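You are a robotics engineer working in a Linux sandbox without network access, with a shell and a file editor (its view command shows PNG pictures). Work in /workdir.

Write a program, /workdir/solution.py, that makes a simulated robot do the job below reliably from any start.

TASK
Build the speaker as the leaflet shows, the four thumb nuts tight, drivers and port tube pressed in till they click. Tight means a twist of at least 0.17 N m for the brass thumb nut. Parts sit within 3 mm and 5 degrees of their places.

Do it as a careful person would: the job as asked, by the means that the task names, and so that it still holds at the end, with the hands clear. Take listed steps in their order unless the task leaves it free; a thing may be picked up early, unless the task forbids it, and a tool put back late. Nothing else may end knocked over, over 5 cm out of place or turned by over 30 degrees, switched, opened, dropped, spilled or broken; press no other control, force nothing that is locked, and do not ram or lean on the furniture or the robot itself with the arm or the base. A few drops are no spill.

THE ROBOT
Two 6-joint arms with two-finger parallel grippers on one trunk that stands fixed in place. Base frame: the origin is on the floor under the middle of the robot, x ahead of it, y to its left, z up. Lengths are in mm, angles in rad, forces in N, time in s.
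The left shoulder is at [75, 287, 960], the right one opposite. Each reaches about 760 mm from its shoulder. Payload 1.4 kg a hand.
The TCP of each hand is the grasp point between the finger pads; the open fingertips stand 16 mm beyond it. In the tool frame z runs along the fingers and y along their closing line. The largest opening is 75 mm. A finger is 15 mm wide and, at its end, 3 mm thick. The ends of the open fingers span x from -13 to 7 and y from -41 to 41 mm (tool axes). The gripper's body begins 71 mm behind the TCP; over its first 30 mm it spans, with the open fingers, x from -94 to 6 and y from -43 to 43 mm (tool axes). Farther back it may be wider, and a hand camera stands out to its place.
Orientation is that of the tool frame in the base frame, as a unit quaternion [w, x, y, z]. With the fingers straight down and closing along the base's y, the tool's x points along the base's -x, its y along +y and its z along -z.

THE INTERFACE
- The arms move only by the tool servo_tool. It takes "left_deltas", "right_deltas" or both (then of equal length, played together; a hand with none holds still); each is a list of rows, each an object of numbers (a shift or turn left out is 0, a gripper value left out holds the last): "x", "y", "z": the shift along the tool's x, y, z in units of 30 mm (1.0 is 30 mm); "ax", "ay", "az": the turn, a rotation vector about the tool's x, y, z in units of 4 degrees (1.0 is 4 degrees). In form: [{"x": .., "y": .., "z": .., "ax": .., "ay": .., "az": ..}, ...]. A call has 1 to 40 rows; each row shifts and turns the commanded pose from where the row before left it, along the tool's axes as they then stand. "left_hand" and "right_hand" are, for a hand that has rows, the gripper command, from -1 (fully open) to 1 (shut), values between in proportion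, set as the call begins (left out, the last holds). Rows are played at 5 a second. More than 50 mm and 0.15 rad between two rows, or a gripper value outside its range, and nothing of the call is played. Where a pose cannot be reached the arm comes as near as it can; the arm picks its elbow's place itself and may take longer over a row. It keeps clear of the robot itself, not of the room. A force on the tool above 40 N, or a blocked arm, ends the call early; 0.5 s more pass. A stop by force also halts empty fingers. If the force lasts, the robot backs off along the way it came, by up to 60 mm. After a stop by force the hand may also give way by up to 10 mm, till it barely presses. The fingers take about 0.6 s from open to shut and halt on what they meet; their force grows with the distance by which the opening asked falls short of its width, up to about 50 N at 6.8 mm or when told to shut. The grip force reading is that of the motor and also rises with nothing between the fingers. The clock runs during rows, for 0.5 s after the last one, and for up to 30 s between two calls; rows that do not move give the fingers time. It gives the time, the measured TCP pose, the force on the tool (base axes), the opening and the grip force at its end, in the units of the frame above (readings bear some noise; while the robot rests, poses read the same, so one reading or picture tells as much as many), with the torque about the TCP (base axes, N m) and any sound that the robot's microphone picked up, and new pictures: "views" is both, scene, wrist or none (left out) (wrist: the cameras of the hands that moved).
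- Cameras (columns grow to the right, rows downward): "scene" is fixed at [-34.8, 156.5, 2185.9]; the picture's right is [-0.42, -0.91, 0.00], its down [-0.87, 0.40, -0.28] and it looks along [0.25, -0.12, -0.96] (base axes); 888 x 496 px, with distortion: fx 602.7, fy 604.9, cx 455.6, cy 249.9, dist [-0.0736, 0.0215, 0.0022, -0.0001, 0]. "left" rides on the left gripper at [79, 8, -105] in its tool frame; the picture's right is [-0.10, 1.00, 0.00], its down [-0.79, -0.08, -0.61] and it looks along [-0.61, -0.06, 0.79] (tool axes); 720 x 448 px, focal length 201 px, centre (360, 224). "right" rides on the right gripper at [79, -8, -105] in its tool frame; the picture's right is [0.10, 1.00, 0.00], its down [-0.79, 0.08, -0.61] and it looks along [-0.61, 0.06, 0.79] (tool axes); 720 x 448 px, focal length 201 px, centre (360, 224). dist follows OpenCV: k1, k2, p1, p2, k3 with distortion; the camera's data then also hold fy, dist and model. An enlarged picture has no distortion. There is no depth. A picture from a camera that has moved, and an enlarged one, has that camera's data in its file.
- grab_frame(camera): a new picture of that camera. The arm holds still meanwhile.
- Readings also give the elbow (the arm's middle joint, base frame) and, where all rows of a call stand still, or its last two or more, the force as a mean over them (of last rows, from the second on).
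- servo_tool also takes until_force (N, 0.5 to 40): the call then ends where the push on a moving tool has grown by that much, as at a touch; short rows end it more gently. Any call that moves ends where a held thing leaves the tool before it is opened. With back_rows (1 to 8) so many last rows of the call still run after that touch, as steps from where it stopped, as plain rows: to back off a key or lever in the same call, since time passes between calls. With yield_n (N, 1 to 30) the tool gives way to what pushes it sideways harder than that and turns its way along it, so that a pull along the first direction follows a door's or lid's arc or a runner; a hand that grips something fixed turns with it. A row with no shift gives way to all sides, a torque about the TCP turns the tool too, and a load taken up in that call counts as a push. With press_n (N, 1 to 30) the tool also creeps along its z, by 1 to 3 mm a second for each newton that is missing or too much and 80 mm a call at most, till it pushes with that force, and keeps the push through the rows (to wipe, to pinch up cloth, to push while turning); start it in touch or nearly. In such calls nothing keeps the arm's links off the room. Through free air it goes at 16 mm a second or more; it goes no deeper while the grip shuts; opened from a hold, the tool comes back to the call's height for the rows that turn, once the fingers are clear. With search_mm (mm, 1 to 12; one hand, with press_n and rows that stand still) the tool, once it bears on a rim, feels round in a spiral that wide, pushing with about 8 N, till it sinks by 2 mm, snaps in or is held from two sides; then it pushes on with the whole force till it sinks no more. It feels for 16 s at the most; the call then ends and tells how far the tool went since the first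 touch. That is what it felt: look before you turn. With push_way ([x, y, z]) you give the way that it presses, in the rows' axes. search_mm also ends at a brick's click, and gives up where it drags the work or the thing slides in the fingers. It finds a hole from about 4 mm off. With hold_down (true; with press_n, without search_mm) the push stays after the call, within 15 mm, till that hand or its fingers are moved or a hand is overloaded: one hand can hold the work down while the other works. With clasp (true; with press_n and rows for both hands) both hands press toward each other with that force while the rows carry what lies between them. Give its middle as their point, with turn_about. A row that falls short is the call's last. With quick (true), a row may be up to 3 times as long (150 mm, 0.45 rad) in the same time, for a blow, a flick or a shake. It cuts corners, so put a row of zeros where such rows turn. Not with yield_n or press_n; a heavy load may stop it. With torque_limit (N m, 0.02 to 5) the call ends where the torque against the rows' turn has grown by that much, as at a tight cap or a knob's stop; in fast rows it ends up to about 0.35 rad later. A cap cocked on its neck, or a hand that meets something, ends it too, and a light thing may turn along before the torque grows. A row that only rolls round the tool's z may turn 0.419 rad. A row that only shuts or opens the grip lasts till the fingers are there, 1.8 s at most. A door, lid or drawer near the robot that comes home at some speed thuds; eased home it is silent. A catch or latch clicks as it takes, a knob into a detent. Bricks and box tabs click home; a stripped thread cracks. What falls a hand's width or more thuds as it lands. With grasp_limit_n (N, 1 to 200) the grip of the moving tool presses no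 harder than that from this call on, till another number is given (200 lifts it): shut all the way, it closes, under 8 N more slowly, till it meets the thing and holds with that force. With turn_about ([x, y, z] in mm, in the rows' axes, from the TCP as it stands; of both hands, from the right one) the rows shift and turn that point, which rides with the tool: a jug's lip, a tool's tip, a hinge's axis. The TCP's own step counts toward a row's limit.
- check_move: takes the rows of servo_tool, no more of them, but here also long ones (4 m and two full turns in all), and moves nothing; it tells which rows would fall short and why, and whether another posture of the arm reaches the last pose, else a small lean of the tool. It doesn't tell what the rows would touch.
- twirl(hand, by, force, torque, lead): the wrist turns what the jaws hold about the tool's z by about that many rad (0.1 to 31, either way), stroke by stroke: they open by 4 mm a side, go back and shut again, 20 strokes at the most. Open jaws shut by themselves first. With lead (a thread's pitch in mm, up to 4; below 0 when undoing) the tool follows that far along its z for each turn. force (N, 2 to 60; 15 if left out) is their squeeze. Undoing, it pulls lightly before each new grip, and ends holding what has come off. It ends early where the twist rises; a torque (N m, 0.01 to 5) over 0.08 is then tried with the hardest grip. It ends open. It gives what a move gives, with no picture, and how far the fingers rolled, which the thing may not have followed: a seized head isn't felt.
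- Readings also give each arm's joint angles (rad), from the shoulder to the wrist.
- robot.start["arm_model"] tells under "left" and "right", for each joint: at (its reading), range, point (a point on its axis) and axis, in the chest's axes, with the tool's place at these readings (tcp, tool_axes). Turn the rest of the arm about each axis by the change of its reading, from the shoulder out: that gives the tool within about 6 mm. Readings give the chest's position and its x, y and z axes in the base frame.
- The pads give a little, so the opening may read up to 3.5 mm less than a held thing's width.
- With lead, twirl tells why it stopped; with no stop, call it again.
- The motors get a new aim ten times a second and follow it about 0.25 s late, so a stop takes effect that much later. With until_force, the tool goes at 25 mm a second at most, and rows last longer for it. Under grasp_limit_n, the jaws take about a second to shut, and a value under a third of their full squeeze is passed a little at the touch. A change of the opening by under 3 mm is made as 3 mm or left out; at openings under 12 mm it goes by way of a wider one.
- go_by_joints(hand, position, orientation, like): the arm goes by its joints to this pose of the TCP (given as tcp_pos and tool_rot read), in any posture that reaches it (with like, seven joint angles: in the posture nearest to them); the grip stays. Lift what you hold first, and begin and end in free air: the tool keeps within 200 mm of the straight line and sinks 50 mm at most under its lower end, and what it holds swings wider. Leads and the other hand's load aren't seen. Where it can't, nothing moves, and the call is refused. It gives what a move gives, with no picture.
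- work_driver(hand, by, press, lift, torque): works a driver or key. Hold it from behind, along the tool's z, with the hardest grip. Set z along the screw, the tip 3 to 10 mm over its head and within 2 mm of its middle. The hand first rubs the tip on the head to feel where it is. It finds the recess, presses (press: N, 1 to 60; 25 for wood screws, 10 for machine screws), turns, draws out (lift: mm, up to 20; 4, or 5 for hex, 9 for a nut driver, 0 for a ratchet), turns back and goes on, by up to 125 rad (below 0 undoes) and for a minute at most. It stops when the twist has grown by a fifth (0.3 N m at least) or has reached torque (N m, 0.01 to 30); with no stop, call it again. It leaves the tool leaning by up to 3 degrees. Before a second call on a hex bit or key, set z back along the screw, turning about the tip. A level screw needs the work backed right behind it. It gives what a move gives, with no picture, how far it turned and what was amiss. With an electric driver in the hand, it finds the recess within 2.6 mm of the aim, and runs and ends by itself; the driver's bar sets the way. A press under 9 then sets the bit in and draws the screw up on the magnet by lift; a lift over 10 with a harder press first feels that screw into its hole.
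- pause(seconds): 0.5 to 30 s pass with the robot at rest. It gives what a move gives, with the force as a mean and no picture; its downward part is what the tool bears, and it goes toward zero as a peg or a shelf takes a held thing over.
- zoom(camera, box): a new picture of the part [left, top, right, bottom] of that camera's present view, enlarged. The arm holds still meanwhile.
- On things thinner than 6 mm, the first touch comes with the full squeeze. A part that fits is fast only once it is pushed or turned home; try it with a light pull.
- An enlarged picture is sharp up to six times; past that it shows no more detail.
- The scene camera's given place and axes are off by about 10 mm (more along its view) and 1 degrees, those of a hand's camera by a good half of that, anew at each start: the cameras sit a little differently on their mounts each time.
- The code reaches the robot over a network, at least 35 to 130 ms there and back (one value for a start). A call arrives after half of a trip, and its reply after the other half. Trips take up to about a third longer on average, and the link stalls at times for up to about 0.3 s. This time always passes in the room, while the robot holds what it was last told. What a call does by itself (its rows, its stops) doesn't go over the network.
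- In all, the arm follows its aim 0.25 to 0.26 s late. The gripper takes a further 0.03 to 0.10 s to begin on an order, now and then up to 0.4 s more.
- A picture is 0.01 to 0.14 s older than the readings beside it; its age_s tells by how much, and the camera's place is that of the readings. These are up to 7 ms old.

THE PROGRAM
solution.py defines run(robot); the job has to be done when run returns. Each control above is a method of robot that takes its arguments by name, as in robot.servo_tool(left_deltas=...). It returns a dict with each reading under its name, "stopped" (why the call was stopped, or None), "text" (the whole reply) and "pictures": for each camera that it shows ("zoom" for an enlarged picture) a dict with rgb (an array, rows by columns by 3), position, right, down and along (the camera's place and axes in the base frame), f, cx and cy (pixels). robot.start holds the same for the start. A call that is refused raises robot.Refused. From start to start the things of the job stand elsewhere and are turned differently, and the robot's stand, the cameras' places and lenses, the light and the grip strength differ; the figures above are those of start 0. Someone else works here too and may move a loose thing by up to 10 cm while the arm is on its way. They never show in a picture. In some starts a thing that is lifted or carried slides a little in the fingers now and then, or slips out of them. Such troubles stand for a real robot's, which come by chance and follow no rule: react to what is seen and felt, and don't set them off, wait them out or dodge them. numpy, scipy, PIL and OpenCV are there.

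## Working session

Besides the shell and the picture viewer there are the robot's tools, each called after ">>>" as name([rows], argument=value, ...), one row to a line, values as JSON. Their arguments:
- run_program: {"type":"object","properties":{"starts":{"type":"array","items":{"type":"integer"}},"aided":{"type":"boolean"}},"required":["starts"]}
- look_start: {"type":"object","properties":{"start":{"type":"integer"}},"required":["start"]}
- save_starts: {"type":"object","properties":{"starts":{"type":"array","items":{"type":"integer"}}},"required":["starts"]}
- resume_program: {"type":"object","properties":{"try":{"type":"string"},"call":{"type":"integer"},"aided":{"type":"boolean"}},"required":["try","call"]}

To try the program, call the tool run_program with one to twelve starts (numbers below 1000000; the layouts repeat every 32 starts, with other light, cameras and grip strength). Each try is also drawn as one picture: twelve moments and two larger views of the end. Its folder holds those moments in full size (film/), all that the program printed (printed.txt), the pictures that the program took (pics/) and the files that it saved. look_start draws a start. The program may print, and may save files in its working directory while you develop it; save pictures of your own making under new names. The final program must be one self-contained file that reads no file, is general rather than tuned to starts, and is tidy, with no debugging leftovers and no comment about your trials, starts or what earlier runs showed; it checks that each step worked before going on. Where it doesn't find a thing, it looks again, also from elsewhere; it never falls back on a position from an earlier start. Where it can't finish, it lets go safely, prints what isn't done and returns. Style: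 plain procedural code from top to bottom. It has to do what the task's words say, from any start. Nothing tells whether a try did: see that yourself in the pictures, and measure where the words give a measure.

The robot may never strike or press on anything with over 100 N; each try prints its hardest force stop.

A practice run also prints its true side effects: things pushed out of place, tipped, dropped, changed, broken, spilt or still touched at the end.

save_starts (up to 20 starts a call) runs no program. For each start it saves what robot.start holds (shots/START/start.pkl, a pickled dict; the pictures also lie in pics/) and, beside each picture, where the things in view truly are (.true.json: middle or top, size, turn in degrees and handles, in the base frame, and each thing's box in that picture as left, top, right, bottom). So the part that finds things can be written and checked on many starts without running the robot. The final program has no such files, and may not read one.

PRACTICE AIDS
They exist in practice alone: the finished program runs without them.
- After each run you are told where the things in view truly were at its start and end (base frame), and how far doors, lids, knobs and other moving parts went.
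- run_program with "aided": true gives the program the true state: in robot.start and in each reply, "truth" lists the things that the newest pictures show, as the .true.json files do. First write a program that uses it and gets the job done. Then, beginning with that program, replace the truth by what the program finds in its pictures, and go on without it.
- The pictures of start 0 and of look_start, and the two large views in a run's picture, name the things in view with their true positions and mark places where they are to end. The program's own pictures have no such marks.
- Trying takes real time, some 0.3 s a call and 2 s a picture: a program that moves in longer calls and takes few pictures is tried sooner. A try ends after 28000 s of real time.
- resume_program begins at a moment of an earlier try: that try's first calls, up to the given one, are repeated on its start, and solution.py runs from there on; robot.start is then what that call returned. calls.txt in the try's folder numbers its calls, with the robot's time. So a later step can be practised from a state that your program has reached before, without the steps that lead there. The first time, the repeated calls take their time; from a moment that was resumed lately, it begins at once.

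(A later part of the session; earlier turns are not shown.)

```bash
cd /workdir && cat src/g_survey*
```

```text
# ---------------------------------------------------------------- finding things

# Viewpoints of the right hand (x, y, z, yaw, tilt); the left hand's are their mirror images.
VIEWPOINTS = [(300, -230, 1005, 0, 8), (330, -60, 990, -20, 5), (440, -130, 975, 85, 12), (490, -200, 945, 0, 15),
              (430, -260, 965, -75, 8), (400, -350, 965, 25, 15)]
FINGERTIPS = np.array([6.0, 0.0, 16.0])


def snap(hand, box=(0, 0, *PICTURE)):
    picture = call('zoom', camera=hand, box=[float(side) for side in box])['pictures']['zoom']
    return make_view(hand, picture, width(hand))


def new_thing(kind, pose):
    """A thing gets a place, which is its pose in the cabinet's frame, once it is part of the speaker."""
    thing = Record(kind=kind, pose=pose, place=None, inspected=False, done=False)
    cell.things.append(thing)
    return thing


def screens(*left_out):
    """The things that may hide another."""
    return [thing for thing in cell.things if thing not in left_out and thing.kind not in (BOARD, CHEST)]


def find_fingertips(view):
    """Where the middle between the fingertips lies in the camera's frame."""
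    view = Record(**{**vars(view), 'pose': cell.mounts[view.hand], 'free': np.ones_like(view.free)})
    tips = define('fingertips', [block(-9, 0, -9, 9, 90, 99)], lambda eye, up: [('dark', fingertip_edges(view.opening))])
    guesses = search([view], tips, [shift(*view.pose[:3, 2] * depth) for depth in range(-24, 25, 4)], 14)
    best = max((fit([view], tips, guess, guess, [9, 9, 9, 0.05, 0.05, 0.6]) for guess in guesses), key=lambda found: found.count)
    return apply(inv(view.pose) @ best.pose, FINGERTIPS), best.share


def weigh(info):
    """The matrix that turns a sighting's pose error into standard deviations."""
    floor = np.diag(np.r_[0.5, 0.5, 0.5, 0.0015, 0.0015, 0.0015] ** 2)
    values, vectors = np.linalg.eigh(info @ np.linalg.inv(np.eye(6) + floor @ info))
    return np.sqrt(np.maximum(values, 0))[:, None] * vectors.T


def sighting(view, thing, found):
    return SimpleNamespace(view=view, thing=thing, seen=inv(view.pose) @ found.pose, axes=view.pose[:3, :3], weights=weigh(found.info))


def calibrate(sightings, views):
    """Find the arms' flaws, and the landmarks' places on the table, that explain all sightings."""
    marks = [thing for thing in cell.things if any(s.thing is thing for s in sightings)]
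    which = np.array([[thing is s.thing for thing in marks].index(True) for s in sightings])
    hands = np.array([s.view.hand for s in sightings])
    told, seen, weights = (np.array(values) for values in zip(*[(s.view.told, s.seen, s.weights) for s in sightings]))
    places = np.array([thing.pose for thing in marks])

    def unpack(x):
        flaws = dict(zip(HANDS, FLAWS_USUAL + FLAWS_SPREAD * x[:42].reshape(2, 21)))
        dx, dy, turn = x[42:].reshape(-1, 3).T
        return flaws, shift(dx, dy) @ places @ spin('z', turn)

    def misses(x):
        flaws, poses = unpack(x)
        cameras, tips = told.copy(), []
        for hand in set(hands):
            cameras[hands == hand] = true_camera(hand, flaws[hand], told[hands == hand])
            tips.append((apply(inv(true_mount(hand, flaws[hand])), FINGERTIPS) - cell.fingertips[hand]) / 0.2)
        errors = (weights @ twist_between(poses[which], cameras @ seen)[..., None])[..., 0]
        errors /= (1 + (errors ** 2).sum(1, keepdims=True) / 20) ** 0.35
        return np.r_[errors.ravel(), np.ravel(tips), x[:42]]

    start = np.r_[((np.array([cell.flaws[hand] for hand in HANDS]) - FLAWS_USUAL) / FLAWS_SPREAD).ravel(), np.zeros(3 * len(marks))]
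    cell.flaws, poses = unpack(least_squares(misses, start, max_nfev=25, ftol=1e-4).x)
    for thing, pose in zip(marks, poses):
        thing.pose = pose
    for view in views:
        locate_view(view)


def sight(view, thing, span, tilt):
    """A sighting of a landmark that may be off by that many mm and degrees, or None."""
    others = screens(thing)
    guesses = search([view], thing.kind, thing.pose @ spin('z', np.array([-1, 0, 1]) * tilt), span, others, 2)
    reaches = (span / 3, span / 5, 8, 5, 3, 2) if span > 24 else (5, 3, 2)
    fits = [fit([view], thing.kind, guess, guess, [span] * 3 + [tilt] * 3, others, reaches) for guess in guesses]
    best = max(fits, key=lambda found: found.count)
    return sighting(view, thing, best) if best.count > 50 and best.share > 0.4 else None


def table_grid(z, step=4):
    return np.stack(np.broadcast_arrays(*np.mgrid[170:800:step, -680:680:step], z), -1).astype(float)


def guess_board(view):
    """Where the board on the camera's own side lies, going by the front part of its green surface."""
    grid = table_grid(BOARD_TOP)
    pixels = to_pixels(view, grid)
    usable = in_sight(view, pixels) & (grid[..., 1] * FEET[view.hand][1, 3] > 0)
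    green = lookup(shade(view, 'green'), pixels)[..., 0]
    patch = np.float32(usable & (green > np.percentile(green[usable], 95) - 0.17))
    cover = cv2.blur(patch, (67, 20), borderType=cv2.BORDER_CONSTANT)
    score = cover - np.pad(cover, ((20, 0), (0, 0)))[:-20]
    return shift(*grid[np.unravel_index(score.argmax(), score.shape)] + (114, 0, 0))


def support(points, others=()):
    """The height of the surface under these points: the table, a board, or the floor of one of the other things."""
    height = np.full(np.shape(points)[:-1], TABLE)
    for thing in (*cell.boards, *others):
        if thing.kind.floor:
            over = (np.abs(apply(inv(thing.pose), points)[..., :2]) < thing.kind.floor[:2]).all(-1)
            height = np.where(over, np.maximum(height, thing.pose[2, 3] + thing.kind.floor[2]), height)
    return height


def losses(kind):
    """The places at which a part of this kind was missed, the latest last."""
    return np.reshape([at for name, at in cell.lost if name == kind.name], (-1, 3))


def fallen(kind):
    return len(losses(kind)) > 0


def last_seen(kind):
    return np.vstack([cell.boards[kind.symmetry is ROUND].pose[:3, 3], losses(kind)])[-1]


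def plan_view(views, grid, colour):
    """The shade that most views show at these places."""
    plans = []
    for view in views:
        pixels = to_pixels(view, grid)
        steep = unit(view.pose[:3, 3] - grid)[..., 2] > 0.55
        plan = np.ma.masked_array(lookup(shade(view, colour), pixels)[..., 0], ~(in_sight(view, pixels) & on_table(grid) & steep))
        plans.append(plan - np.ma.median(plan))
    return np.float32(np.ma.median(np.ma.stack(plans), 0).filled(0))


def on_table(points):
    left, right = (board.pose[:3, 3] for board in cell.boards)
    return ((points[..., :2] > (cell.table_front + 10, right[1] - 250)) & (points[..., :2] < (right[0] + 280, left[1] + 250))).all(-1)


def patches(plan, grid, kind, free):
    """The free places at which a plan view shows a patch of this kind's size, the clearest first."""
    half = int(kind.size / 4) + 6
    headings = np.arange(0, 180, 7.5) if kind.size > 100 else np.zeros(1)
    scores = []
    for turn in headings:
        outer = apply(spin('z', turn) @ kind.rests[0], kind.points) if kind.size > 100 else ring(0.5 * kind.size + 3, 0)
        inner = cv2.fillConvexPoly(np.zeros((2 * half + 1,) * 2, 'float32'), cv2.convexHull(np.int32(outer[:, 1::-1] / 4 + half + 0.5)), 1)
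        around = cv2.dilate(inner, np.ones((11, 11))) - cv2.dilate(inner, np.ones((3, 3)))
        scores.append(cv2.filter2D(plan, -1, inner / inner.sum() - around / around.sum(), borderType=cv2.BORDER_CONSTANT))
    score, turn = np.max(scores, 0) * free, headings[np.argmax(scores, 0)]
    peaks = (score == ndimage.maximum_filter(score, half)) & free
    order = np.argsort(-score[peaks])[:12]
    return list(shift(*grid[peaks][order].T) @ spin('z', turn[peaks][order]))


def likely_places(views, kind, near, radius):
    """Places that show this kind's colour; after a fall, also places that differ from their surroundings in any way."""
    grid = table_grid(0)
    floor = support(grid, screens() if fallen(kind) else ())
    free = height_map(standing(), 4)[tuple((grid[..., :2] - MAP_CORNER).astype(int).transpose(2, 0, 1))] < floor + 13
    free &= on_table(grid) & (np.linalg.norm(grid[..., :2] - near[:2], axis=-1) < radius)
    height = apply(kind.rests[0], kind.points)[:, 2].max()
    grid = table_grid(floor + height - 4)
    places = patches(np.maximum(plan_view(views, grid, kind.colour), -0.25), grid, kind, free)
    if fallen(kind):
        grid = table_grid(floor + min(height, 18))
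        plans = [plan_view(views, grid, colour) * weight for colour, weight in (('green', 2), ('wood', 1), ('light', 1))]
        places += patches(np.minimum(sum(np.abs(plan - ndimage.median_filter(plan, 31)) for plan in plans), 1), grid, kind, free)
    return places


def best_views(views, point, count):
    usable = [view for view in views if in_sight(view, to_pixels(view, point + block(-12, 12, -12, 12, 0, 0))).all()
              and unhidden(point[None], view.pose[:3, 3], screens())[0]]
    return sorted(usable, key=lambda view: np.linalg.norm((view.pose[:3, 3] - point) * (1.5, 1.5, 1)) / view.f)[:count]


def evidence(found):
    """The edge points that were found, less those that were not."""
    return 2 * found.count - found.shown


def recognise(views, kind, place, span, others):
    """The best fit of a kind of thing, resting in any of its ways near a place."""
    floor = shift(z=support(place[:3, 3], others if fallen(kind) else ()) - place[2, 3]) @ place
    guesses = search(views, kind, floor @ kind.rests, span, others, 4) + search(views, kind, floor @ kind.rests[:1], span, others, 1)
    guesses += search(views, kind, floor @ kind.spills, span, others, 8) if fallen(kind) else []
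    fits = [fit(views, kind, guess, guess, [15, 15, 5, 8, 8, 15], others) for guess in guesses]
    return max(fits, key=evidence if fallen(kind) else lambda found: found.share + 0.04 * (found.pose[2, 2] > 0.98))


def refit(views, thing, span, spread, axes=np.eye(3)):
    """The best fit of a thing near where it is thought to be."""
    others = screens(thing)
    turn = [0] if thing.kind.symmetry is ROUND or span < 4 else [-spread[5] / 2, 0, spread[5] / 2]
    guesses = [thing.pose, *search(views, thing.kind, thing.pose @ spin('z', turn), span, others, 1)]
    fits = [fit(views, thing.kind, guess, thing.pose, spread, others, axes=axes) for guess in guesses]
    return max(fits, key=lambda found: found.count)


def find(views, kind, near, radius):
    """The pose of a thing of this kind that is not known yet, or None. A place at which one was missed before counts less."""
    heights, best, pose = height_map(standing(), 0), 0, None
    for place in likely_places(views, kind, near, radius):
        close = best_views(views, place[:3, 3], 3)
        found = close and recognise(close, kind, place, min(0.4 * kind.size + 4, 24), screens())
        if not found or found.share < (0.5 if fallen(kind) else 0.58) or np.median(headroom(heights, shift(*apply(found.pose, kind.points).T), np.zeros((1, 3)))) < 0:
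            continue
        merit = (found.count if fallen(kind) else 1) * found.share ** 2
        merit *= 0.5 ** np.sum(np.linalg.norm(losses(kind) - apply(found.pose, kind.middle), axis=1) < 20)
        best, pose = (merit, found.pose) if merit > best else (best, pose)
        if found.share > 0.7 and not fallen(kind):
            break
    return pose


def sight_all(views, things, span, tilt):
    return [seen for view in views for thing in things if (seen := sight(view, thing, span, tilt))]


def find_leaflet(views):
    """The leaflet stands behind the boards."""
    behind = np.mean([board.pose[0, 3] for board in cell.boards]) + 205
    near = best_views(views, np.array([behind + 20, 50, TABLE + 40]), 5)
    guesses = product(shift(behind, np.arange(-200, 301, 100), TABLE), spin('z', [-8, -4, 0, 4, 8]))
    fits = [fit(near, LEAFLET, guess, guess, [40, 40, 3, 1, 1, 8], screens(), (20, 12, 8, 5, 3, 2))
            for guess in search(near, LEAFLET, guesses, 60, screens(), 4)]
    return max(fits, key=lambda found: found.count)


def learn_arms(views):
    """Find the boards, the cabinet and the baffle, and calibrate both arms on them."""
    own = {hand: [view for view in views if view.hand == hand] for hand in HANDS}
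    cell.boards = [new_thing(BOARD, guess_board(own[hand][0])) for hand in HANDS]
    sightings = []
    for number, pair in enumerate(zip(*own.values())):
        for view, board in zip(pair, cell.boards):
            sightings += sight_all([view], [board], 36 if number else 60, 3 if number else 6)
        calibrate(sightings, views)
    for hand, board in zip(HANDS, cell.boards[::-1]):
        sightings += sight_all(own[hand][:2], [board], 60, 3)
    calibrate(sightings, views)
    cell.table_front = min(board.pose[0, 3] for board in cell.boards) - 205
    left, right = (board.pose[:3, 3] for board in cell.boards)
    for kind, near, z in ((CABINET, (left + right) / 2, RIM), (BAFFLE, left, BOARD_TOP + 26)):
        pose = find(views, kind, near, 260)
        if pose is None:
            raise Trouble(f'the {kind.name} was not found')
        new_thing(kind, level(pose, z))
    for span in (20, 8):
        sightings = sight_all(views, cell.things[-4:], span, 1)
        calibrate(sightings, views)
    cell.cabinet, cell.speaker_known = cell.things[-2], True
    cell.cabinet.place = np.eye(4)


def look_round(hand, aside=0.0):
    """Take wide pictures of the table from all of a hand's viewpoints, shifted that far toward the middle."""
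    side = -np.sign(FEET[hand][1, 3])
    views = []
    for x, y, z, yaw, tilt in VIEWPOINTS:
        travel(hand, stance(x - aside / 2, side * (y + aside), z, side * yaw, tilt), 0 if hand in cell.fingertips else None)
        if hand not in cell.fingertips:
            cell.fingertips[hand], _ = find_fingertips(snap(hand, (270, 160, 450, 272)))
            cell.flaws[hand][15:18] = FINGERTIPS - apply(cell.mounts[hand], cell.fingertips[hand])
            grip(hand, 0)
        views.append(snap(hand))
    return views


def parts(kind):
    return [thing for thing in cell.things if thing.kind is kind]


def loose(kind):
    return [thing for thing in parts(kind) if thing.place is None]


def missing():
    return [kind for kind, step in STEPS.items() for _ in range(len(step.places) - len(parts(kind)))]


def forget(thing):
    cell.things.remove(thing)
    cell.lost.append((thing.kind.name, middle(thing)))


def landmark():
    """The part of the speaker that shows best where it stands."""
    return next((thing for thing in parts(BAFFLE) if thing.place is not None), cell.cabinet)


def put_speaker(pose):
    """Note the pose of the speaker's landmark, and so of all its parts."""
    origin = pose @ inv(landmark().place)
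    for thing in cell.things:
        if thing.place is not None:
            thing.pose = origin @ thing.place


def level_speaker():
    """Drop the slight lean that close looks have added up to."""
    mark = landmark()
    put_speaker(level(mark.pose, support(mark.pose[:3, 3]) + RIM - TABLE + mark.place[2, 3]))


def views_of(views, thing):
    top = apply(thing.pose, thing.kind.points)[:, 2].max()
    return best_views(views, np.r_[middle(thing)[:2], top + 2], 3)


def find_speaker(views):
    """Look for the speaker where it stood, then all round there. Tells whether it was found."""
    mark = landmark()
    close = views_of(views, mark)
    others = [thing for thing in screens() if thing.place is None]
    for turns, span in (([0], 12), (np.arange(-90, 91, 6), 110)):
        guesses = search(close, mark.kind, mark.pose @ spin('z', turns), span, others, 6) if close else []
        for guess in guesses:
            found = fit(close, mark.kind, guess, guess, [15, 15, 2, 0.5, 0.5, 8], others, (14, 8, 5, 3, 2))
            if found.share > 0.55:
                put_speaker(found.pose)
                return True
    return False


def take_stock(views):
    """Follow the loose parts, forget those that are not where they were, and look for all that are missing."""
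    for thing in [thing for kind in STEPS for thing in loose(kind)]:
        close = [view for view in views_of(views, thing) if np.linalg.norm(view.pose[:3, 3] - middle(thing)) < 330]
        if close:
            found = refit(close, thing, 12, [8, 8, 1, 1, 1, 6])
            if found.shown > 30 and found.count < 0.4 * found.shown:
                forget(thing)
            elif found.share > 0.55 and gap(found.pose, thing.pose)[0] > 3:
                thing.pose = found.pose
    for kind in missing():
        pose = find(views, kind, last_seen(kind), 340)
        if pose is not None:
            new_thing(kind, pose)


def look_again(enough, near):
    """Look from more and more places, beginning with the hand that is nearer to a point, until enough is known."""
    hands = sorted(HANDS, key=lambda hand: np.linalg.norm(FEET[hand][:3, 3] - near))
    views = [snap(cell.active)]
    for hand, aside in [(None, 0)] + [(hand, aside) for aside in (30, -25) for hand in hands]:
        views += look_round(hand, aside) if hand else []
        cell.speaker_known = find_speaker(views) or cell.speaker_known
        take_stock(views)
        if cell.speaker_known and enough():
            return True
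    return False


def find_missing():
    if missing():
        look_again(lambda: not missing(), last_seen(missing()[0]))


def start_up(robot):
    cell.robot, cell.readings, cell.sounds = robot, dict(robot.start), ''
    cell.lenses = {hand: robot.start['pictures'][hand] for hand in HANDS}
    cell.mounts = {hand: inv(read_tool(hand)) @ camera_of(cell.lenses[hand]) for hand in HANDS}
    cell.flaws = {hand: FLAWS_USUAL.copy() for hand in HANDS}
    cell.aims = {hand: read_tool(hand) for hand in HANDS}
    cell.lags = {hand: np.zeros(6) for hand in HANDS}
    cell.things, cell.fingertips, cell.held, cell.active, cell.bad_grasps, cell.lost = [], {}, None, 'right', [], []
    new_thing(CHEST, np.eye(4))


def find_everything(views):
    learn_arms(views)
    new_thing(LEAFLET, find_leaflet(views).pose)
    holder = cell.boards[0].pose @ BRACE_HOLDER
    found = recognise(best_views(views, holder[:3, 3], 3), BRACE, holder, 15, screens())
    if found.share > 0.55:
        new_thing(BRACE, found.pose)
    take_stock(views)


def survey():
    for aside in (0, 30, -25):
        try:
            find_everything(look_round('left', aside) + look_round('right', aside))
            break
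        except Trouble as trouble:
            print(f'{trouble}; looking again')
            del cell.things[1:]
    else:
        raise Defeat('the work place was not recognised')
```

```bash
cd /workdir && cat src/h_planning* src/i_handling*
```

```text
# ---------------------------------------------------------------- planning

HOVER = 50.0
GAPE = 14.0
DETOUR = 0.45
NUT_OPENING = 38.0


def clearance_maps(*left_out):
    return [(worth, height_map(standing(*left_out), margin)) for worth, margin in ((0.4, 1), (0.75, 4), (1.0, 8))]


def tilt_of(tools):
    return np.degrees(np.arccos(np.clip(-tools[..., 2, 2], -1, 1)))


def comfort(hand, tools, opening=None, maps=(), least=0.5):
    """From 1 down to 0: how well the hand can come straight down to these poses."""
    merit = np.zeros(len(tools))
    which = np.flatnonzero((tools[:, 2, 2] < -0.62) & (np.abs(tools[:, 2, 1]) < 0.36))
    joints = np.minimum(leeway(hand, tools[which]), leeway(hand, shift(z=HOVER) @ tools[which]))
    which, joints = which[joints > 0], joints[joints > 0]
    clear = which
    merit[which] = 0.0 if maps else 1.0
    for worth, heights in maps:
        clear = clear[headroom(heights, tools[clear], hand_points(opening)) > least]
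        merit[clear] = worth
    merit[which] *= (1 - np.exp(-joints / 7)) * (1 - np.maximum(tilt_of(tools[which]) - 8, 0) / 100 - np.abs(tools[which, 2, 1]))
    return merit


def best_of(tools, opening, worth, *left_out):
    """The hand, and the number of the pose, that is best to go to from where the hands stand."""
    maps = clearance_maps(*left_out)
    ease = np.array([worth * comfort(hand, tools, opening, maps) * (1.2 if hand == cell.active else 1) / (1 + gap(tools, tool(hand))[1] / 300)
                     for hand in HANDS])
    if ease.max() <= 0:
        raise Trouble('a place is out of reach')
    side, choice = np.unravel_index(ease.argmax(), ease.shape)
    return HANDS[side], choice


def holds(kind):
    """Every way to hold a kind of thing: the hand, the span and the tool's pose in the thing's frame."""
    return [(hand, span, grasp) for hand in HANDS for span, grasps in kind.grips for grasp in grasps]


def comforts(kind, poses, gape, maps=(), least=0.5):
    """The comfort of each hold (last axis) on a thing at these poses (first axis) in each of its symmetries."""
    poses = product(poses, kind.symmetry)
    merit = [comfort(hand, product(poses, grasps), span + gape, maps, least).reshape(-1, len(kind.symmetry), len(grasps))
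             for hand in HANDS for span, grasps in kind.grips]
    return np.concatenate(merit, -1)


def hold_tools(kind, poses):
    """The tool's poses that go with the comforts."""
    return product(poses, kind.symmetry, [grasp for _, _, grasp in holds(kind)]).reshape(len(poses), len(kind.symmetry), -1, 4, 4)


def takes(thing, gape, maps, least):
    """The merit of each hold on a thing where it lies: its comfort, the camera's view of the thing, and how it has worked so far."""
    merit = comforts(thing.kind, thing.pose[None], gape, maps, least)[0]
    tools = hold_tools(thing.kind, thing.pose[None])[0][merit > 0]
    eyes = apply(shift(z=HOVER) @ tools, cell.mounts['left'][:3, 3] * (1, 0, 1))
    sight = np.linspace(tools[:, :3, 3] + 10 * UP, eyes, 30).reshape(-1, 3)
    seen = (headroom(maps[0][1], shift(*sight.T), np.zeros((1, 3))) > 0).reshape(30, -1).all(0)
    failures = sum(np.less(np.transpose(gap(tools, bad)), (20, 25)).all(-1) for bad in cell.bad_grasps)
    merit[merit > 0] *= np.where(seen, 1, 0.4) * 0.5 ** failures
    return merit


def free_poses(thing, step, margin):
    """Poses in which a thing can be set down between the boards or on the right one."""
    left, right = (board.pose[:3, 3] for board in cell.boards)
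    spots = [shift(x, y, support((x, y, 0))) for x in np.arange(cell.table_front + 45, right[0] + 120, step)
             for y in np.arange(right[1] - 100, left[1] - 160, step)]
    poses = product(spots, thing.kind.stages)
    corners = apply(poses, np.vstack(thing.kind.solids)[::3])
    on_table = corners[..., 0].min(1) > cell.table_front + 12
    poses = poses[on_table]
    return poses[headroom(height_map(standing(thing), margin), poses, thing.kind.points) > -2]


def plan_move(thing, goals, gape, worth=1.0):
    """The first move on a thing's best way to one of the goals, with stops on the table to change the hold."""
    kind, maps = thing.kind, clearance_maps(thing)
    for take_gape, least in ((GAPE, 0.5), (8, 0.5), (5, -6)):
        take = takes(thing, take_gape, maps, least)
        if take.max() > 0.15:
            break
    put = comforts(kind, goals, gape, maps) * np.reshape(worth, (-1, 1, 1))
    if kind is not CABINET:
        put *= np.clip((48 - tilt_of(hold_tools(kind, goals))) / 20, 0.15, 1)
    places, last = goals, len(goals)
    if (take.max(0) * put.max((0, 1))).max() < DETOUR * 0.7:
        stops = free_poses(thing, 45, 12)
        stops = np.random.default_rng(0).permutation(stops)[:300]
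        there = comforts(kind, stops, GAPE, maps)
        onward = put.max((0, 1))
        for _ in range(4):
            via = there * DETOUR * (there * onward).max((1, 2), keepdims=True, initial=0)
            onward = np.maximum(onward, via.max((0, 1), initial=0))
        places, put = np.vstack([goals, stops]), np.vstack([put, via])
    merit = take.max(0) * put
    place, turn, hold = np.unravel_index(merit.argmax(), merit.shape)
    hand, span, grasp = holds(kind)[hold]
    return SimpleNamespace(hand=hand, span=span, grasp=grasp, relabel=kind.symmetry[take[:, hold].argmax()], merit=merit.max(),
                           opening=min(span + take_gape, 75), least=least, goal=places[place] @ kind.symmetry[turn], final=place < last)


def plan_cabinet():
    """The cabinet's next move to where all of the job is in good reach, or None if it may stay."""
    cabinet = cell.cabinet
    places = np.vstack([cabinet.pose[None], free_poses(cabinet, 15, 7)])
    studs = apply(places, np.c_[STUDS, np.zeros(4)])
    far = np.min([np.linalg.norm((studs - foot[:3, 3])[..., :2], axis=-1) for foot in FEET.values()], 0).max(1)
    worth = np.clip((560 - far) / 120, 0.02, 1) * np.clip((studs[..., 0].min(1) - 225) / 50, 0.02, 1)
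    for thing in cell.things:
        if thing.kind in (BAFFLE, BRACE):
            take = comforts(thing.kind, thing.pose[None], GAPE).max(1)
            worth *= (take * comforts(thing.kind, places @ STEPS[thing.kind].places[0], GAPE).max(1)).max(1) / max(take.max(), 0.01)
    if worth[0] > 0.6 * worth.max():
        return None
    best = np.argsort(-worth)[:200]
    return plan_move(cabinet, places[best], GAPE, (worth[best] / worth.max()) ** 2)


def plan_stop(hand):
    """The best pose in which to set the held thing down as it is held now."""
    thing = cell.held
    stops = product(np.vstack([cell.taken_from[None], free_poses(thing, 45, 12)]), thing.kind.symmetry)
    merit = comfort(hand, stops @ inv(cell.in_hand), width(hand) + 10, clearance_maps())
    merit *= np.exp(-np.linalg.norm(stops[:, :2, 3] - cell.taken_from[:2, 3], axis=1) / 300)
    return stops[merit.argmax()] if merit.max() > 0 else cell.taken_from


def plan_arc(nut):
    """The hand that can turn a nut farthest in one stroke, and its holds on the nut along that stroke."""
    heights = height_map(standing(nut), 3)
    arcs = []
    for lean in (0, 10, 20, 30):
        grasps = product(shift(z=-5), spin('z', np.arange(0, -720, -7.5)), spin('y', 180 - lean), shift(z=-12))
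        tools = nut.pose @ grasps
        clear = headroom(heights, tools, hand_points(NUT_OPENING)) > 0
        for hand in HANDS:
            room = np.minimum(leeway(hand, tools), leeway(hand, shift(z=25) @ tools))
            runs, count = ndimage.label(clear & (room > 4))
            arcs += [(np.minimum(room, 15)[runs == run].sum() * (1 - lean / 60), hand, grasps[runs == run])
                     for run in range(1, count + 1) if np.sum(runs == run) > 5]
    if not arcs:
        raise Trouble('a thumb nut is out of reach')
    return max(arcs, key=lambda arc: arc[0])[1:]


# ---------------------------------------------------------------- looking closely, taking and setting down

def look(hand, thing, margin=8.0):
    """An enlarged picture of a thing and what lies round it."""
    lens = cell.lenses[hand]
    mount = true_mount(hand, cell.flaws[hand])
    if cell.held:
        cell.held.pose = tool(hand) @ cell.in_hand
    points = apply(thing.pose, np.vstack(thing.kind.solids))
    wide = SimpleNamespace(pose=tool(hand) @ mount, f=lens['f'], centre=np.array([lens['cx'], lens['cy']]))
    pixels = np.clip(to_pixels(wide, np.vstack([points + offset for offset in block(*[-margin, margin] * 2, 0, 0)])), 0, PICTURE)
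    size = PICTURE * np.clip((np.ptp(pixels, axis=0) / PICTURE).max(), 1 / 6, 1)
    corner = np.clip((pixels.min(0) + pixels.max(0) - size) / 2, 0, PICTURE - size)
    view = snap(hand, (*corner, *(corner + size)))
    view.tool = view.pose @ inv(mount)
    if cell.held:
        cell.held.pose = view.tool @ cell.in_hand
    return view


def check_speaker(hand, span=3):
    """Look at the speaker and correct the poses of all its parts."""
    mark = landmark()
    found = refit([look(hand, mark)], mark, span, [span, span, 1.5, 0.4, 0.4, span / 2])
    if found.share < 0.5:
        cell.speaker_known = find_speaker([snap(hand)])
        raise Trouble('the speaker is not where it was')
    put_speaker(found.pose)


def inspect(thing):
    """Look at a part from close by and from three sides, to see how it lies."""
    at, others, views = middle(thing), screens(thing), []
    tools = product(shift(*at), turns(24), spin('y', 180 - np.array([-10, 5, 20, 35])), shift(z=-60 - thing.kind.size))
    eyes = apply(tools, cell.mounts['left'][:3, 3] * (1, 0, 1))
    worth = 0.05 + np.array([unhidden(apply(thing.pose, thing.kind.points[::9]), eye, others).mean() ** 2 for eye in eyes])
    for _ in range(3):
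        hand, choice = best_of(tools, 60, worth)
        travel(hand, tools[choice], 60)
        views.append(look(hand, thing, 25))
        worth *= 1 - np.exp(-((eyes - eyes[choice]) ** 2).sum(1) / 130 ** 2)
    trials = []
    for view in views:
        thing.pose = recognise([view], thing.kind, shift(*at), 18, others).pose
        trials.append([refit([other], thing, 8, [4, 4, 3, 2, 2, 2]) for other in views])
    fits = max(trials, key=lambda fits: sum(map(evidence, fits)))
    if np.median([found.share for found in fits]) < 0.45:
        thing.pose = shift(*at - thing.kind.middle)
        forget(thing)
        raise Trouble(f'the {thing.kind.name} is not where it seemed to be')
    thing.pose, thing.inspected = max(fits, key=evidence).pose, True


def check(hand, thing):
    """Look closely at a loose part and correct its pose."""
    view = look(hand, thing, 14)
    found = refit([view], thing, 12, [8, 8, 3, 6, 6, 8])
    if not thing.inspected:
        other = recognise([view], thing.kind, shift(*middle(thing)), 12, screens(thing))
        found = other if other.share > found.share + 0.06 else found
    if found.shown < 25:
        return
    if found.count < 0.5 * found.shown + 3:
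        forget(thing)
        raise Trouble(f'the {thing.kind.name} is not where it was')
    upright = level(found.pose, support(found.pose[:3, 3]) + thing.kind.rests[0][2, 3])
    if np.all(np.less(gap(found.pose, upright), 5)):
        found = fit([view], thing.kind, found.pose, upright, [8, 8, 1, 0.4, 0.4, 6], screens(thing), (8, 5, 3, 2))
    thing.pose = found.pose


def holding(hand):
    return -5 < width(hand) - cell.span < 7 and cell.readings[hand + '_grasp_force'] > 2


def check_hold(hand):
    """Look at the held part and correct its pose in the hand. Tells whether it was seen there."""
    if not holding(hand):
        raise Trouble(f'the {cell.held.kind.name} is not in the hand')
    view = look(hand, cell.held, 12)
    for span, spread in ((3, [2, 0.5, 2, 1.5, 3, 1.5]), (9, [8, 0.8, 8, 2, 15, 2])):
        found = refit([view], cell.held, span, spread, view.tool[:3, :3])
        if found.share > 0.5:
            cell.held.pose, cell.in_hand = found.pose, inv(view.tool) @ found.pose
            return True
    return False


def fits_between(hand, goal, opening, least, *left_out):
    """Whether the hand can still be at a pose that has changed since it was planned."""
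    return leeway(hand, goal) > -2 and headroom(height_map(standing(*left_out), 1), goal[None], hand_points(opening))[0] > least


def take(thing, plan, force=200):
    """Pick a thing up. Tells whether it did, which it does not where things have moved since the plan was made."""
    hand = plan.hand
    grasp = plan.relabel @ plan.grasp
    planned = thing.pose @ grasp
    travel(hand, shift(z=HOVER) @ planned, opening=plan.opening)
    known = len(missing())
    take_stock([snap(hand)])
    if thing not in cell.things or len(missing()) > known:
        return False
    if thing is cell.cabinet:
        check_speaker(hand, 12)
    else:
        check(hand, thing)
    goal = thing.pose @ grasp
    if np.any(np.greater(gap(goal, planned), (15, 15))):
        return False
    cell.bad_grasps.append(goal)
    if not fits_between(hand, goal, plan.opening, plan.least - 6, thing):
        return False
    come_down(hand, goal, HOVER - 8, pace=9)
    if gap(tool(hand), goal)[0] > 6:
        raise Trouble(f'something is in the way at the {thing.kind.name}')
    grip(hand, 0, force)
    thing.pose = thing.pose @ plan.relabel
    cell.held, cell.span, cell.taken_from, cell.in_hand = thing, plan.span, thing.pose, inv(tool(hand)) @ thing.pose
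    cell.in_hand[1, 3] = inv(plan.grasp)[1, 3]
    if not holding(hand):
        raise Trouble(f'the {thing.kind.name} was missed')
    push(hand, shift(z=HOVER) @ goal, pace=12)
    note_lag(hand)
    if not holding(hand):
        raise Trouble(f'the {thing.kind.name} has slipped out of the hand')
    return True


def let_go(hand, gape, rise=HOVER, back=0.0):
    """Take the strain off the arm, part the jaws, draw them back and go up."""
    here = tool(hand)
    cell.lags[hand] *= 0
    push(hand, here)
    thing, cell.held = cell.held, None
    thing.pose, thing.inspected = here @ cell.in_hand, False
    grip(hand, min(cell.span + gape, 75))
    push(hand, *(shift(z=[0, 8, rise]) @ here @ shift(z=-back)), pace=12)


def set_down(hand, pose):
    """Put the held thing on the table or a board."""
    thing = cell.held
    travel(hand, shift(z=25) @ pose @ inv(cell.in_hand))
    if thing is not cell.cabinet:
        check_hold(hand)
    push(hand, shift(z=6) @ pose @ inv(cell.in_hand))
    cell.lags[hand] *= 0
    push(hand, shift(z=-3) @ pose @ inv(cell.in_hand), pace=3)
    let_go(hand, 10, HOVER - 10, 15)
    if thing is cell.cabinet:
        put_speaker(pose)
        check_speaker(hand, 15)
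    else:
        found = recognise([look(hand, thing, 25)], thing.kind, level(shift(*middle(thing)) @ spin('z', heading(pose)), TABLE), 14, screens(thing))
        thing.pose = found.pose if found.share > 0.5 else thing.pose


def get_clear():
    """After trouble: put down what is still held, free the fingers and go up."""
    hand = cell.active
    if cell.held and holding(hand):
        push(hand, shift(z=HOVER + 25) @ tool(hand), pace=10)
        renew_aim(hand)
        return set_down(hand, plan_stop(hand))
    if cell.held is cell.cabinet:
        put_speaker(level(tool(hand) @ cell.in_hand, RIM))
        cell.speaker_known = False
    elif cell.held:
        cell.held.pose = tool(hand) @ cell.in_hand
        forget(cell.held)
    cell.held = None
    cell.lags[hand] *= 0
    if cell.readings[hand + '_grasp_force'] > 2:
        grip(hand, min(width(hand) + 10, 75))
    push(hand, shift(z=max(900 - tool(hand)[2, 3], 10)) @ tool(hand), pace=12)
    renew_aim(hand)
```

```bash
cd /workdir && cat src/j_building*; cat dev/xinj.py; cat dev/harness.py; cat dev/build.sh dev/res.sh dev/nt.sh
```

```text
# ---------------------------------------------------------------- the steps of the leaflet

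ASIDES = np.mgrid[-5:5:41j, -5:5:41j].reshape(2, -1).T
ATTEMPTS = 24
NUT_SEAT, PITCH = 27.0, 1.0
SNUG, TIGHT = 0.25, 0.42
PRESS_OPENINGS = {WOOFER: 50, TWEETER: 34, TUBE: 29}
GIVE = np.array([0.7, 0.7, 0.7, 4.0, 4.0, 4.0])  # degrees per N m


def over(place, height):
    """The tool's pose that holds the part that high over its place in the cabinet."""
    return cell.cabinet.pose @ shift(z=height) @ place @ inv(cell.in_hand)


def off_place(hand, place):
    """How far the middle of the held part is from its place, along the cabinet's axes."""
    centre = cell.held.kind.middle
    return apply(inv(cell.cabinet.pose) @ tool(hand) @ cell.in_hand, centre) - apply(place, centre)


def line_up(hand, place, height, within):
    for more in np.arange(5) * 0.2:
        settle(hand, over(place, height))
        if np.hypot(*off_place(hand, place)[:2]) < within + more:
            break


def look_and_line_up(hand, step, place):
    if not check_hold(hand) or not fits_between(hand, over(place, step.rests), cell.span, -6):
        raise Trouble(f'the {step.kind.name} has slid in the hand')
    settle(hand, over(place, step.engages[0] + 4))
    check_speaker(hand)


def sink(hand, step, place):
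    """Push a part that has engaged on down to where it rests. Tells whether it got there."""
    for extra in (0, 4, 8):
        push(hand, over(place, (step.rests or -3) - extra), pace=6)
        if off_place(hand, place)[2] < step.rests + np.clip((step.engages[1] - step.rests) / 3, 2.4, 5):
            return True
        check_hold(hand)
    return False


def enter(hand, step, place):
    """Lower the held part gently where it is likeliest to go in, and so on, until it sinks to where it rests."""
    top, bottom = step.engages
    sight = (inv(cell.cabinet.pose) @ tool(hand))[:2, 1]
    across = ASIDES @ unit(sight)
    chance = (1 + ((ASIDES ** 2).sum(1) + across ** 2) / 8) ** -2.5
    for peck in range(24):
        aim = shift(*ASIDES[chance.argmax()]) @ place
        if peck % 4 == 0:
            look_and_line_up(hand, step, aim)
        if peck % 4 or np.hypot(*off_place(hand, aim)[:2]) > step.within:
            line_up(hand, aim, top + 4, step.within)
        above = off_place(hand, place)
        push(hand, over(aim, bottom - 6), pace=2.5)
        below = off_place(hand, place)
        if below[2] < bottom - 2.5 and sink(hand, step, place):
            return
        if not holding(hand):
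            break
        for tried in (above, below):
            chance *= 1 - 0.55 * np.exp(-((ASIDES - tried[:2]) ** 2).sum(1) / step.within ** 2)
        push(hand, over(aim, top + 8), pace=12, rest=0)
    raise Trouble(f'the {step.kind.name} does not go in')


def confirm(hand, thing, place, slack):
    """See that a part that was let go sits at its place."""
    thing.pose = cell.cabinet.pose @ place
    if thing.kind is not BAFFLE:
        check_speaker(hand)
        thing.pose = cell.cabinet.pose @ place
    view = look(hand, thing)
    seated = refit([view], thing, 3, [3, 3, 0.3, 0.3, 0.3, 3])
    found = refit([view], thing, 9, [6, 6, 4, 8, 8, 8])
    found = seated if seated.share > 0.8 * found.share else found
    if found.share < 0.4:
        forget(thing)
        raise Trouble(f'the {thing.kind.name} is not seen at its place')
    if np.any(np.greater(gap(found.pose, thing.pose), (slack, 5))):
        thing.pose = found.pose
        raise Trouble(f'the {thing.kind.name} is off its place')
    thing.place = place


def fit_in(hand, step, place):
    """Bring the held part to its place in the speaker."""
    thing = cell.held
    clear = max(step.engages[0], -apply(place, thing.kind.points)[:, 2].min()) + 20
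    travel(hand, over(place, clear))
    check_speaker(hand, 8)
    enter(hand, step, place)
    let_go(hand, step.gape, 55 - min(place[2, 3], 0) / 2)
    confirm(hand, thing, place, step.slack)


def bring(step, place):
    """Move the best placed loose part one stage on toward a place. Tells whether it is there."""
    goal = cell.cabinet.pose @ shift(z=step.rests) @ place
    plans = []
    for thing in sorted(loose(step.kind), key=lambda thing: gap(thing.pose, goal)[0]):
        if fallen(step.kind) and not thing.inspected:
            inspect(thing)
        plans.append((plan_move(thing, goal[None], step.gape), thing))
        if plans[-1][0].merit > 0.1:
            break
    plan, thing = max(plans, key=lambda entry: entry[0].merit)
    if plan.merit <= 0:
        forget(thing)
        raise Trouble(f'no way was found to bring a {step.kind.name} to its place')
    place = place @ inv(goal) @ plan.goal
    if not take(thing, plan, step.force):
        return False
    if plan.final:
        fit_in(plan.hand, step, place)
    else:
        set_down(plan.hand, plan.goal)
    cell.bad_grasps.pop()
    return plan.final


def bring_cabinet():
    """Move the cabinet one stage on toward where the whole job is in reach. Tells whether it is there."""
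    find_missing()
    plan = plan_cabinet()
    if plan is None or plan.merit <= 0:
        return True
    if take(cell.cabinet, plan):
        set_down(plan.hand, plan.goal)
        cell.bad_grasps.pop()
    return False


def come_to_nut(hand, nut, grasp):
    travel(hand, shift(z=25) @ nut.pose @ grasp, opening=NUT_OPENING)
    check_speaker(hand, 8)
    if refit([look(hand, nut)], nut, 4, [3, 3, 2, 1, 1, 1]).share < 0.4:
        forget(nut)
        raise Trouble('a thumb nut is gone from its stud')
    settle(hand, nut.pose @ grasp)


def run_down(hand, nut, arc):
    """Turn a nut stroke by stroke until it bites. Its thread also gives a jolt as it catches, which does not count."""
    come_to_nut(hand, nut, arc[0])
    for _ in range(int(8 * 48 / len(arc))):
        tools, to_go = nut.pose @ arc, nut.place[2, 3] - NUT_SEAT
        bites = push(hand, tools[0], *tools[::2], pace=32, opening=0, rest=0, quick=True, torque_limit=SNUG if to_go < 4.5 else 2.5 * SNUG)
        reached = gap(tools, tool(hand))[1].argmin()
        nut.place = shift(z=-min(reached / 48 * PITCH, to_go)) @ nut.place
        nut.pose = cell.cabinet.pose @ nut.place
        if bites:
            break
        push(hand, tools[reached], *tools[reached:0:-3], tools[0], pace=48, opening=NUT_OPENING, rest=0, quick=True)
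    grip(hand, NUT_OPENING)
    push(hand, shift(z=25) @ tool(hand), pace=12, rest=0)
    renew_aim(hand)


def tighten(nut):
    """Run a nut down, then turn it on in small steps, reading the twist at rest. Tells whether it is tight."""
    hand, arc = plan_arc(nut)
    run_down(hand, nut, arc)
    come_to_nut(hand, nut, arc[0])
    grip(hand, 0)
    for grasp in arc[1:9]:
        push(hand, nut.pose @ grasp, pace=10, rest=2)
        nut.done = cell.readings[hand + '_wrist_torque'][2] > TIGHT
        if nut.done:
            break
    grip(hand, NUT_OPENING)
    push(hand, shift(z=30) @ tool(hand), pace=12)
    found = refit([look(hand, nut)], nut, 4, [3, 3, 3, 1, 1, 1])
    nut.done &= (inv(cell.cabinet.pose) @ found.pose)[2, 3] < NUT_SEAT + 2.5
    return nut.done


def press(hand, goal, force):
    """Lead each joint by as much as it gives way, so that the fingertips bear straight down at this pose."""
    joints = joints_for(hand, goal)
    heights = apply(links(joints + np.vstack([np.eye(6), np.zeros(6)]))[-1], (0, 0, 16))[:, 2]
    levers = np.degrees(heights[6] - heights[:6]) / 1000
    servo(hand, aims_for(hand, [goal], GIVE * levers * force), 5.0)


def press_home(thing):
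    """Press on a part's flange with both fingertips, harder and harder until it clicks. Tells whether it did."""
    opening = PRESS_OPENINGS[thing.kind]
    grasps = product(ROUND, spin('y', 180 - np.array([0, 5, 10, 15, 20, 30])), shift(z=-16))
    tools = thing.pose @ grasps
    stiffness = 1 / (1 + ((tilt_of(tools) - 10) / 8) ** 2)
    hand, choice = best_of(shift(z=4) @ tools, opening, stiffness, thing)
    travel(hand, shift(z=22) @ tools[choice], opening)
    check_speaker(hand, 5)
    goal = thing.pose @ grasps[choice]
    settle(hand, shift(z=7) @ goal)
    cell.sounds = ''
    for force in range(10, 46, 4):
        press(hand, goal, force)
        thing.done = 'snap' in cell.sounds
        if thing.done or cell.readings[hand + '_force'][2] > 29 or gap(tool(hand), goal)[0] > 9:
            break
    push(hand, goal, shift(z=35) @ goal, pace=12)
    return thing.done


def part_at(step, place):
    return next((thing for thing in parts(step.kind) if thing.place is not None and np.abs(thing.place - place)[:2, 3].max() < 1), None)


def fill(step, place):
    """One attempt at getting a part to a place. Tells whether it is there."""
    find_missing()
    if not loose(step.kind):
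        raise Defeat(f'a {step.kind.name} was not found')
    return bring(step, place)


def finish(step, place):
    """One attempt at making the part at a place fast. Tells whether it is."""
    thing = part_at(step, place)
    if thing is None:
        fill(step, place)
        return False
    return tighten(thing) if step.kind is NUT else press_home(thing)


def persist(attempt, *arguments):
    """Repeat an attempt until it works; after trouble, get clear and look round first."""
    upset = False
    for _ in range(ATTEMPTS):
        try:
            if upset:
                get_clear()
                look_again(lambda: True, middle(cell.cabinet))
                upset = False
            level_speaker()
            if attempt(*arguments):
                return
        except Trouble as trouble:
            print(f'{trouble}; trying again')
            upset = True
    raise Defeat(f'it did not work in {ATTEMPTS} attempts')


def build():
    persist(bring_cabinet)
    for step in STEPS.values():
        for place in step.places:
            persist(fill, step, place)
            if step.kind in PRESS_OPENINGS:
                persist(finish, step, place)
        if step.kind is NUT:
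            for place in sorted(step.places, key=lambda place: (cell.cabinet.pose @ place)[1, 3]):
                persist(finish, step, place)


def not_done():
    """The leaflet's steps that are still open."""
    return [step.kind.name for step in STEPS.values() for place in step.places
            if not (thing := part_at(step, place)) or step.kind.symmetry is ROUND and not thing.done]


def run(robot):
    start_up(robot)
    try:
        survey()
        build()
    except (Trouble, Defeat) as reason:
        print(f'Giving up: {reason}')
    for _ in range(3):
        try:
            get_clear()
            park(cell.active)
            break
        except Trouble as trouble:
            print(trouble)
    print('Not done: ' + ', '.join(not_done()) if not_done() else 'The speaker is built.')

ATTEMPTS=14
_travel,_persist=travel,persist
INJ=SimpleNamespace(kinds=None)
def travel(hand,goal,opening=None):
    if INJ.kinds is None:
        INJ.rng=np.random.default_rng(int(abs(cell.robot.start['left_tcp_pos'][0])*10))
        INJ.kinds=[k for k in VICTIMS if INJ.rng.random()<VICTIMS[k]]
    if cell.held and cell.held.kind in INJ.kinds and holding(hand) and tool(hand)[2,3]<900:
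        kind=cell.held.kind; INJ.kinds.remove(kind); rng=INJ.rng; here=tool(hand)
        if rng.random()<0.6 and kind is not BAFFLE:
            d=goal[:3,3]-here[:3,3]; d[2]=0; far=min(rng.uniform(40,130),np.linalg.norm(d))
            to=shift(*unit(d)*far+(0,0,50))@here
            pts=np.vstack([hand_points(width(hand)),apply(cell.in_hand,kind.points)])
            to=shift(z=max(0,15-headroom(height_map(standing(),14),to[None],pts)[0]))@to
            push(hand,shift(z=to[2,3]-here[2,3])@here,to,pace=30,rest=0)
        note('INJECT',kind.name,show(tool(hand)))
        servo(hand,[],opening=min(cell.span+12,75),rest=3); servo(hand,[],opening=0,rest=3)
    _travel(hand,goal,opening)
def persist(attempt,*a):
    if attempt is finish and a[0].kind is NUT: return
    try: _persist(attempt,*a)
    except Defeat as d:
        print('DEFEAT %s'%d)
        if a and a[0].kind is BAFFLE: raise
        for k in missing(): new_thing(k,shift(900,700,700)).place=shift(900,900,0)
        get_clear()
VICTIMS={CROSSOVER:0.3,PAD:0.6,BRACE:0.5,BAFFLE:0.2,NUT:0.8,WOOFER:0.7,TWEETER:0.7,TUBE:0.7}


# ======== dev harness (not in the final program)
import pickle, sys, time, traceback, io
np.set_printoptions(precision=2, suppress=True, linewidth=200)
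LIMIT=3000; LOG=[]; NOTE=open('note.txt','w'); T0=time.time()
def note(*a): _print('%.0f #%d'%(cell.readings['time_s'],len(LOG)-1),*a,file=NOTE,flush=True)
_print=print
def print(*a):
    note('PRINT',*a)
    if str(a[0]).startswith(('The','Not','Giv')): _print(str(a[0])[:70])
_call=call
def call(name, **kw):
    if time.time()-T0>LIMIT: raise RuntimeError('dev limit')
    r=_call(name,**kw)
    LOG.append(dict(name=name,kw=kw,r={k:v for k,v in r.items() if k!='pictures'},state={k:v for k,v in cell.readings.items() if k not in('pictures','truth','arm_model')},
        pics={c:{k:v for k,v in p.items() if k!='rgb'} for c,p in (r.get('pictures') or {}).items()},flaws={h:f.copy() for h,f in cell.flaws.items()},
        world=freeze() if name=='zoom' else None))
    if r.get('stopped'): note('STOP',name,r['stopped'])
    if r.get('heard'): note('HEARD',r['heard'])
    return r
def dev_start(robot):
    r=robot.start
    LOG.append(dict(name='start',kw=None,r={k:v for k,v in r.items() if k!='pictures'},state={k:v for k,v in r.items() if k!='pictures'},pics={c:{k:v for k,v in p.items() if k!='rgb'} for c,p in (r.get('pictures') or {}).items()}))
def dev_save(): pickle.dump(LOG,open('log.pkl','wb'))
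def show(p): return '(%.1f %.1f %.1f y%.1f t%.1f)'%(*p[:3,3],heading(p),np.degrees(np.arccos(np.clip(abs(p[2,2]),-1,1))))
def diff(a,b):
    t=twist_between(a,b); return '[%.1f %.1f %.1f|%.1f %.1f %.1f]'%(*t[:3],*np.degrees(t[3:]))
def dev_draw(view,things,tag):
    im=np.ascontiguousarray((np.exp(view.log)-12).clip(0,255).astype('uint8')[:,:,::-1])
    cv2.drawContours(im,cv2.findContours(view.free,cv2.RETR_LIST,cv2.CHAIN_APPROX_NONE)[0],-1,(160,60,0),1)
    for t,pose in things:
        for name,ed in visible_edges(view,t.kind,pose,screens(t)):
            for q in to_pixels(view,apply(pose,ed[:,:3])): cv2.circle(im,(int((q[0]-.5)*16),int((q[1]-.5)*16)),16,(0,255,0),-1,cv2.LINE_AA,4)
    cv2.putText(im,'%d %s'%(len(LOG)-1,tag),(5,20),0,0.6,(255,255,0),2); cv2.imwrite('ov_%03d.jpg'%(len(LOG)-1),im)
_refit,_snap=refit,snap
def snap(*a,**k):
    cell.view=_snap(*a,**k); return cell.view
def refit(views,thing,*a,**k):
    f=_refit(views,thing,*a,**k)
    if len(views)==1 and views[0] is cell.view and (views[0].f>250 or f.count<0.6*f.shown or gap(f.pose,thing.pose)[0]>3):
        note('  refit',thing.kind.name,'%.2f n%d'%(f.share,f.count),diff(thing.pose,f.pose)); dev_draw(views[0],[(thing,f.pose)],'%.2f'%f.share)
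    return f
_off=off_place
def off_place(h,place):
    r=_off(h,place)
    if getattr(cell,'noted',None)==len(LOG): return r
    cell.noted=len(LOG); note('  off',diff(place,inv(cell.cabinet.pose)@tool(h)@cell.in_hand),'F',np.round(cell.readings[h+'_force']),'w',width(h)); return r
def status(h,goal=None,tag=''):
    r=cell.readings; note(tag,'F',np.round(r[h+'_force'],1),'T',np.round(r[h+'_wrist_torque'],2),'w',r[h+'_width'],'g',r[h+'_grasp_force'],diff(goal,tool(h)) if goal is not None else '')
KINDS={k.name:k for k in list(globals().values()) if isinstance(k,Record) and hasattr(k,'solids')}
def freeze():
    d={k:v for k,v in vars(cell).items() if k not in ('robot','things','boards','cabinet','held','view','lenses','readings','last_seen')}
    d['lenses']={h:{k:v for k,v in l.items() if k!='rgb'} for h,l in cell.lenses.items()}
    d['readings']={k:v for k,v in cell.readings.items() if k not in('pictures','truth','arm_model','text')}
    d['things']=[{**vars(t),'kind':t.kind.name} for t in cell.things]; d['heldi']=cell.things.index(cell.held) if cell.held else None
    return pickle.dumps(d)
def checkpoint(tag):
    open('cp_%03d.pkl'%(len(LOG)-1),'wb').write(freeze()); note('CHECKPOINT',tag,'real %d cpu %d'%(time.time()-T0,time.process_time()))
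def restore(robot,d):
    cell.bad_grasps=[]; cell.lost=[]; vars(cell).update(d); cell.robot=robot; cell.things=[Record(**{'inspected':False,**t,'kind':KINDS[t['kind']]}) for t in d['things']]
    cell.boards=[t for t in cell.things if t.kind is BOARD]; cell.cabinet=[t for t in cell.things if t.kind is CABINET][0]
    cell.held=cell.things[d['heldi']] if d['heldi'] is not None else None
def _trace(name,before=None,after=None):
    fn=globals()[name]
    def g(*a,**k):
        if before: before(*a,**k)
        r=fn(*a,**k)
        if after: after(r,*a,**k)
        return r
    globals()[name]=g
def _things(*a):
    for t in cell.things[1:]: note('   ',t.kind.name,show(shift(*middle(t)-t.pose[:3,3])@t.pose),'' if t.place is None else 'placed')
_trace('survey',after=_things)
_trace('look_again',lambda *a:note('LOOK AGAIN'),lambda r,*a:note('missing',[k.name for k in missing()]))
_trace('get_clear',lambda:status(cell.active,tag='GET CLEAR'))
_trace('bring_cabinet',lambda:checkpoint('cabinet'))
_trace('fill',lambda s,p:checkpoint('fill '+s.kind.name))
_trace('tighten',lambda n:checkpoint('tighten'),lambda r,n:note('tight',r))
_trace('press_home',lambda n:checkpoint('press '+n.kind.name),lambda r,n:note('pressed',r))
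_trace('take',lambda t,p,*a:note('TAKE',t.kind.name,show(t.pose),p.hand,'span',p.span,show(t.pose@p.relabel@p.grasp),'merit %.2f'%p.merit,'final' if p.final else 'stop',show(p.goal)),
       lambda r,t,p,*a:status(p.hand,tag='  taken') if r else note('REPLAN'))
_trace('push',lambda *a,**k:k.get('pace')==2.5 and note('PECK'))
_trace('inspect',lambda t:note('INSPECT',t.kind.name,show(t.pose)),lambda r,t:note('  inspected',show(t.pose),'up %.2f'%t.pose[2,2]))
_trace('forget',lambda t:note('FORGET',t.kind.name,show(t.pose)))
_trace('new_thing',after=lambda r,k,p:len(LOG)>32 and note('FOUND',k.name,show(p)))
_trace('set_down',lambda h,p:note('SET DOWN',show(p)))
_trace('let_go',lambda h,*a:status(h,tag='  let go'))
_survey=survey
def dev_resume(robot):
    import base64; restore(robot,pickle.loads(base64.b64decode(RESUME))); LOG.extend([LOG[0]]*RESUME_AT)
_run=run
def run(robot):
    dev_start(robot)
    if 'RESUME' in globals(): globals().update(start_up=dev_resume,survey=lambda:None)
    try: _run(robot)
    except Exception: _print(traceback.format_exc()[-300:]); note(traceback.format_exc())
    finally: dev_save(); _print('t %d real %d from %s'%(cell.readings['time_s'],time.time()-T0,time.strftime('%H:%M',time.gmtime(T0))))
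#!/bin/bash
# build.sh [x.py] : with an argument, a dev build (harness + experiment); without, the final program
cd /workdir; cat src/[a-z]_*.py > dev/lib.py
if [ -n "$1" ]; then cat dev/lib.py dev/harness.py "$@" > solution.py; else cp dev/lib.py solution.py; fi
python3 -m py_compile solution.py
#!/bin/bash
# res.sh RUN CALL x.py : dev build that restores the checkpoint of that run
cd /workdir; d=runs/$1; printf "RESUME='%s'\nRESUME_AT=%d\n" "$(base64 -w0 $d/cp_$(printf %03d $2).pkl)" $2 > /tmp/resume.py
dev/build.sh /tmp/resume.py "${@:3}"; echo $d
#!/bin/bash
# nt.sh RUN FROM TO : notes in a range of calls, without routine speaker fits
awk -v a=$2 -v b=$3 '{n=substr($2,2)+0; if(n>=a && n<=b) print}' /workdir/runs/$1/note.txt | grep -v -E "refit (cabinet|baffle) 0.[6789].*\[-?[01]\.. -?[01]\.. -?[01]\..\|" | cut -d' ' -f2- | sed 's/  */ /g' | cut -c1-${4:-170}
```

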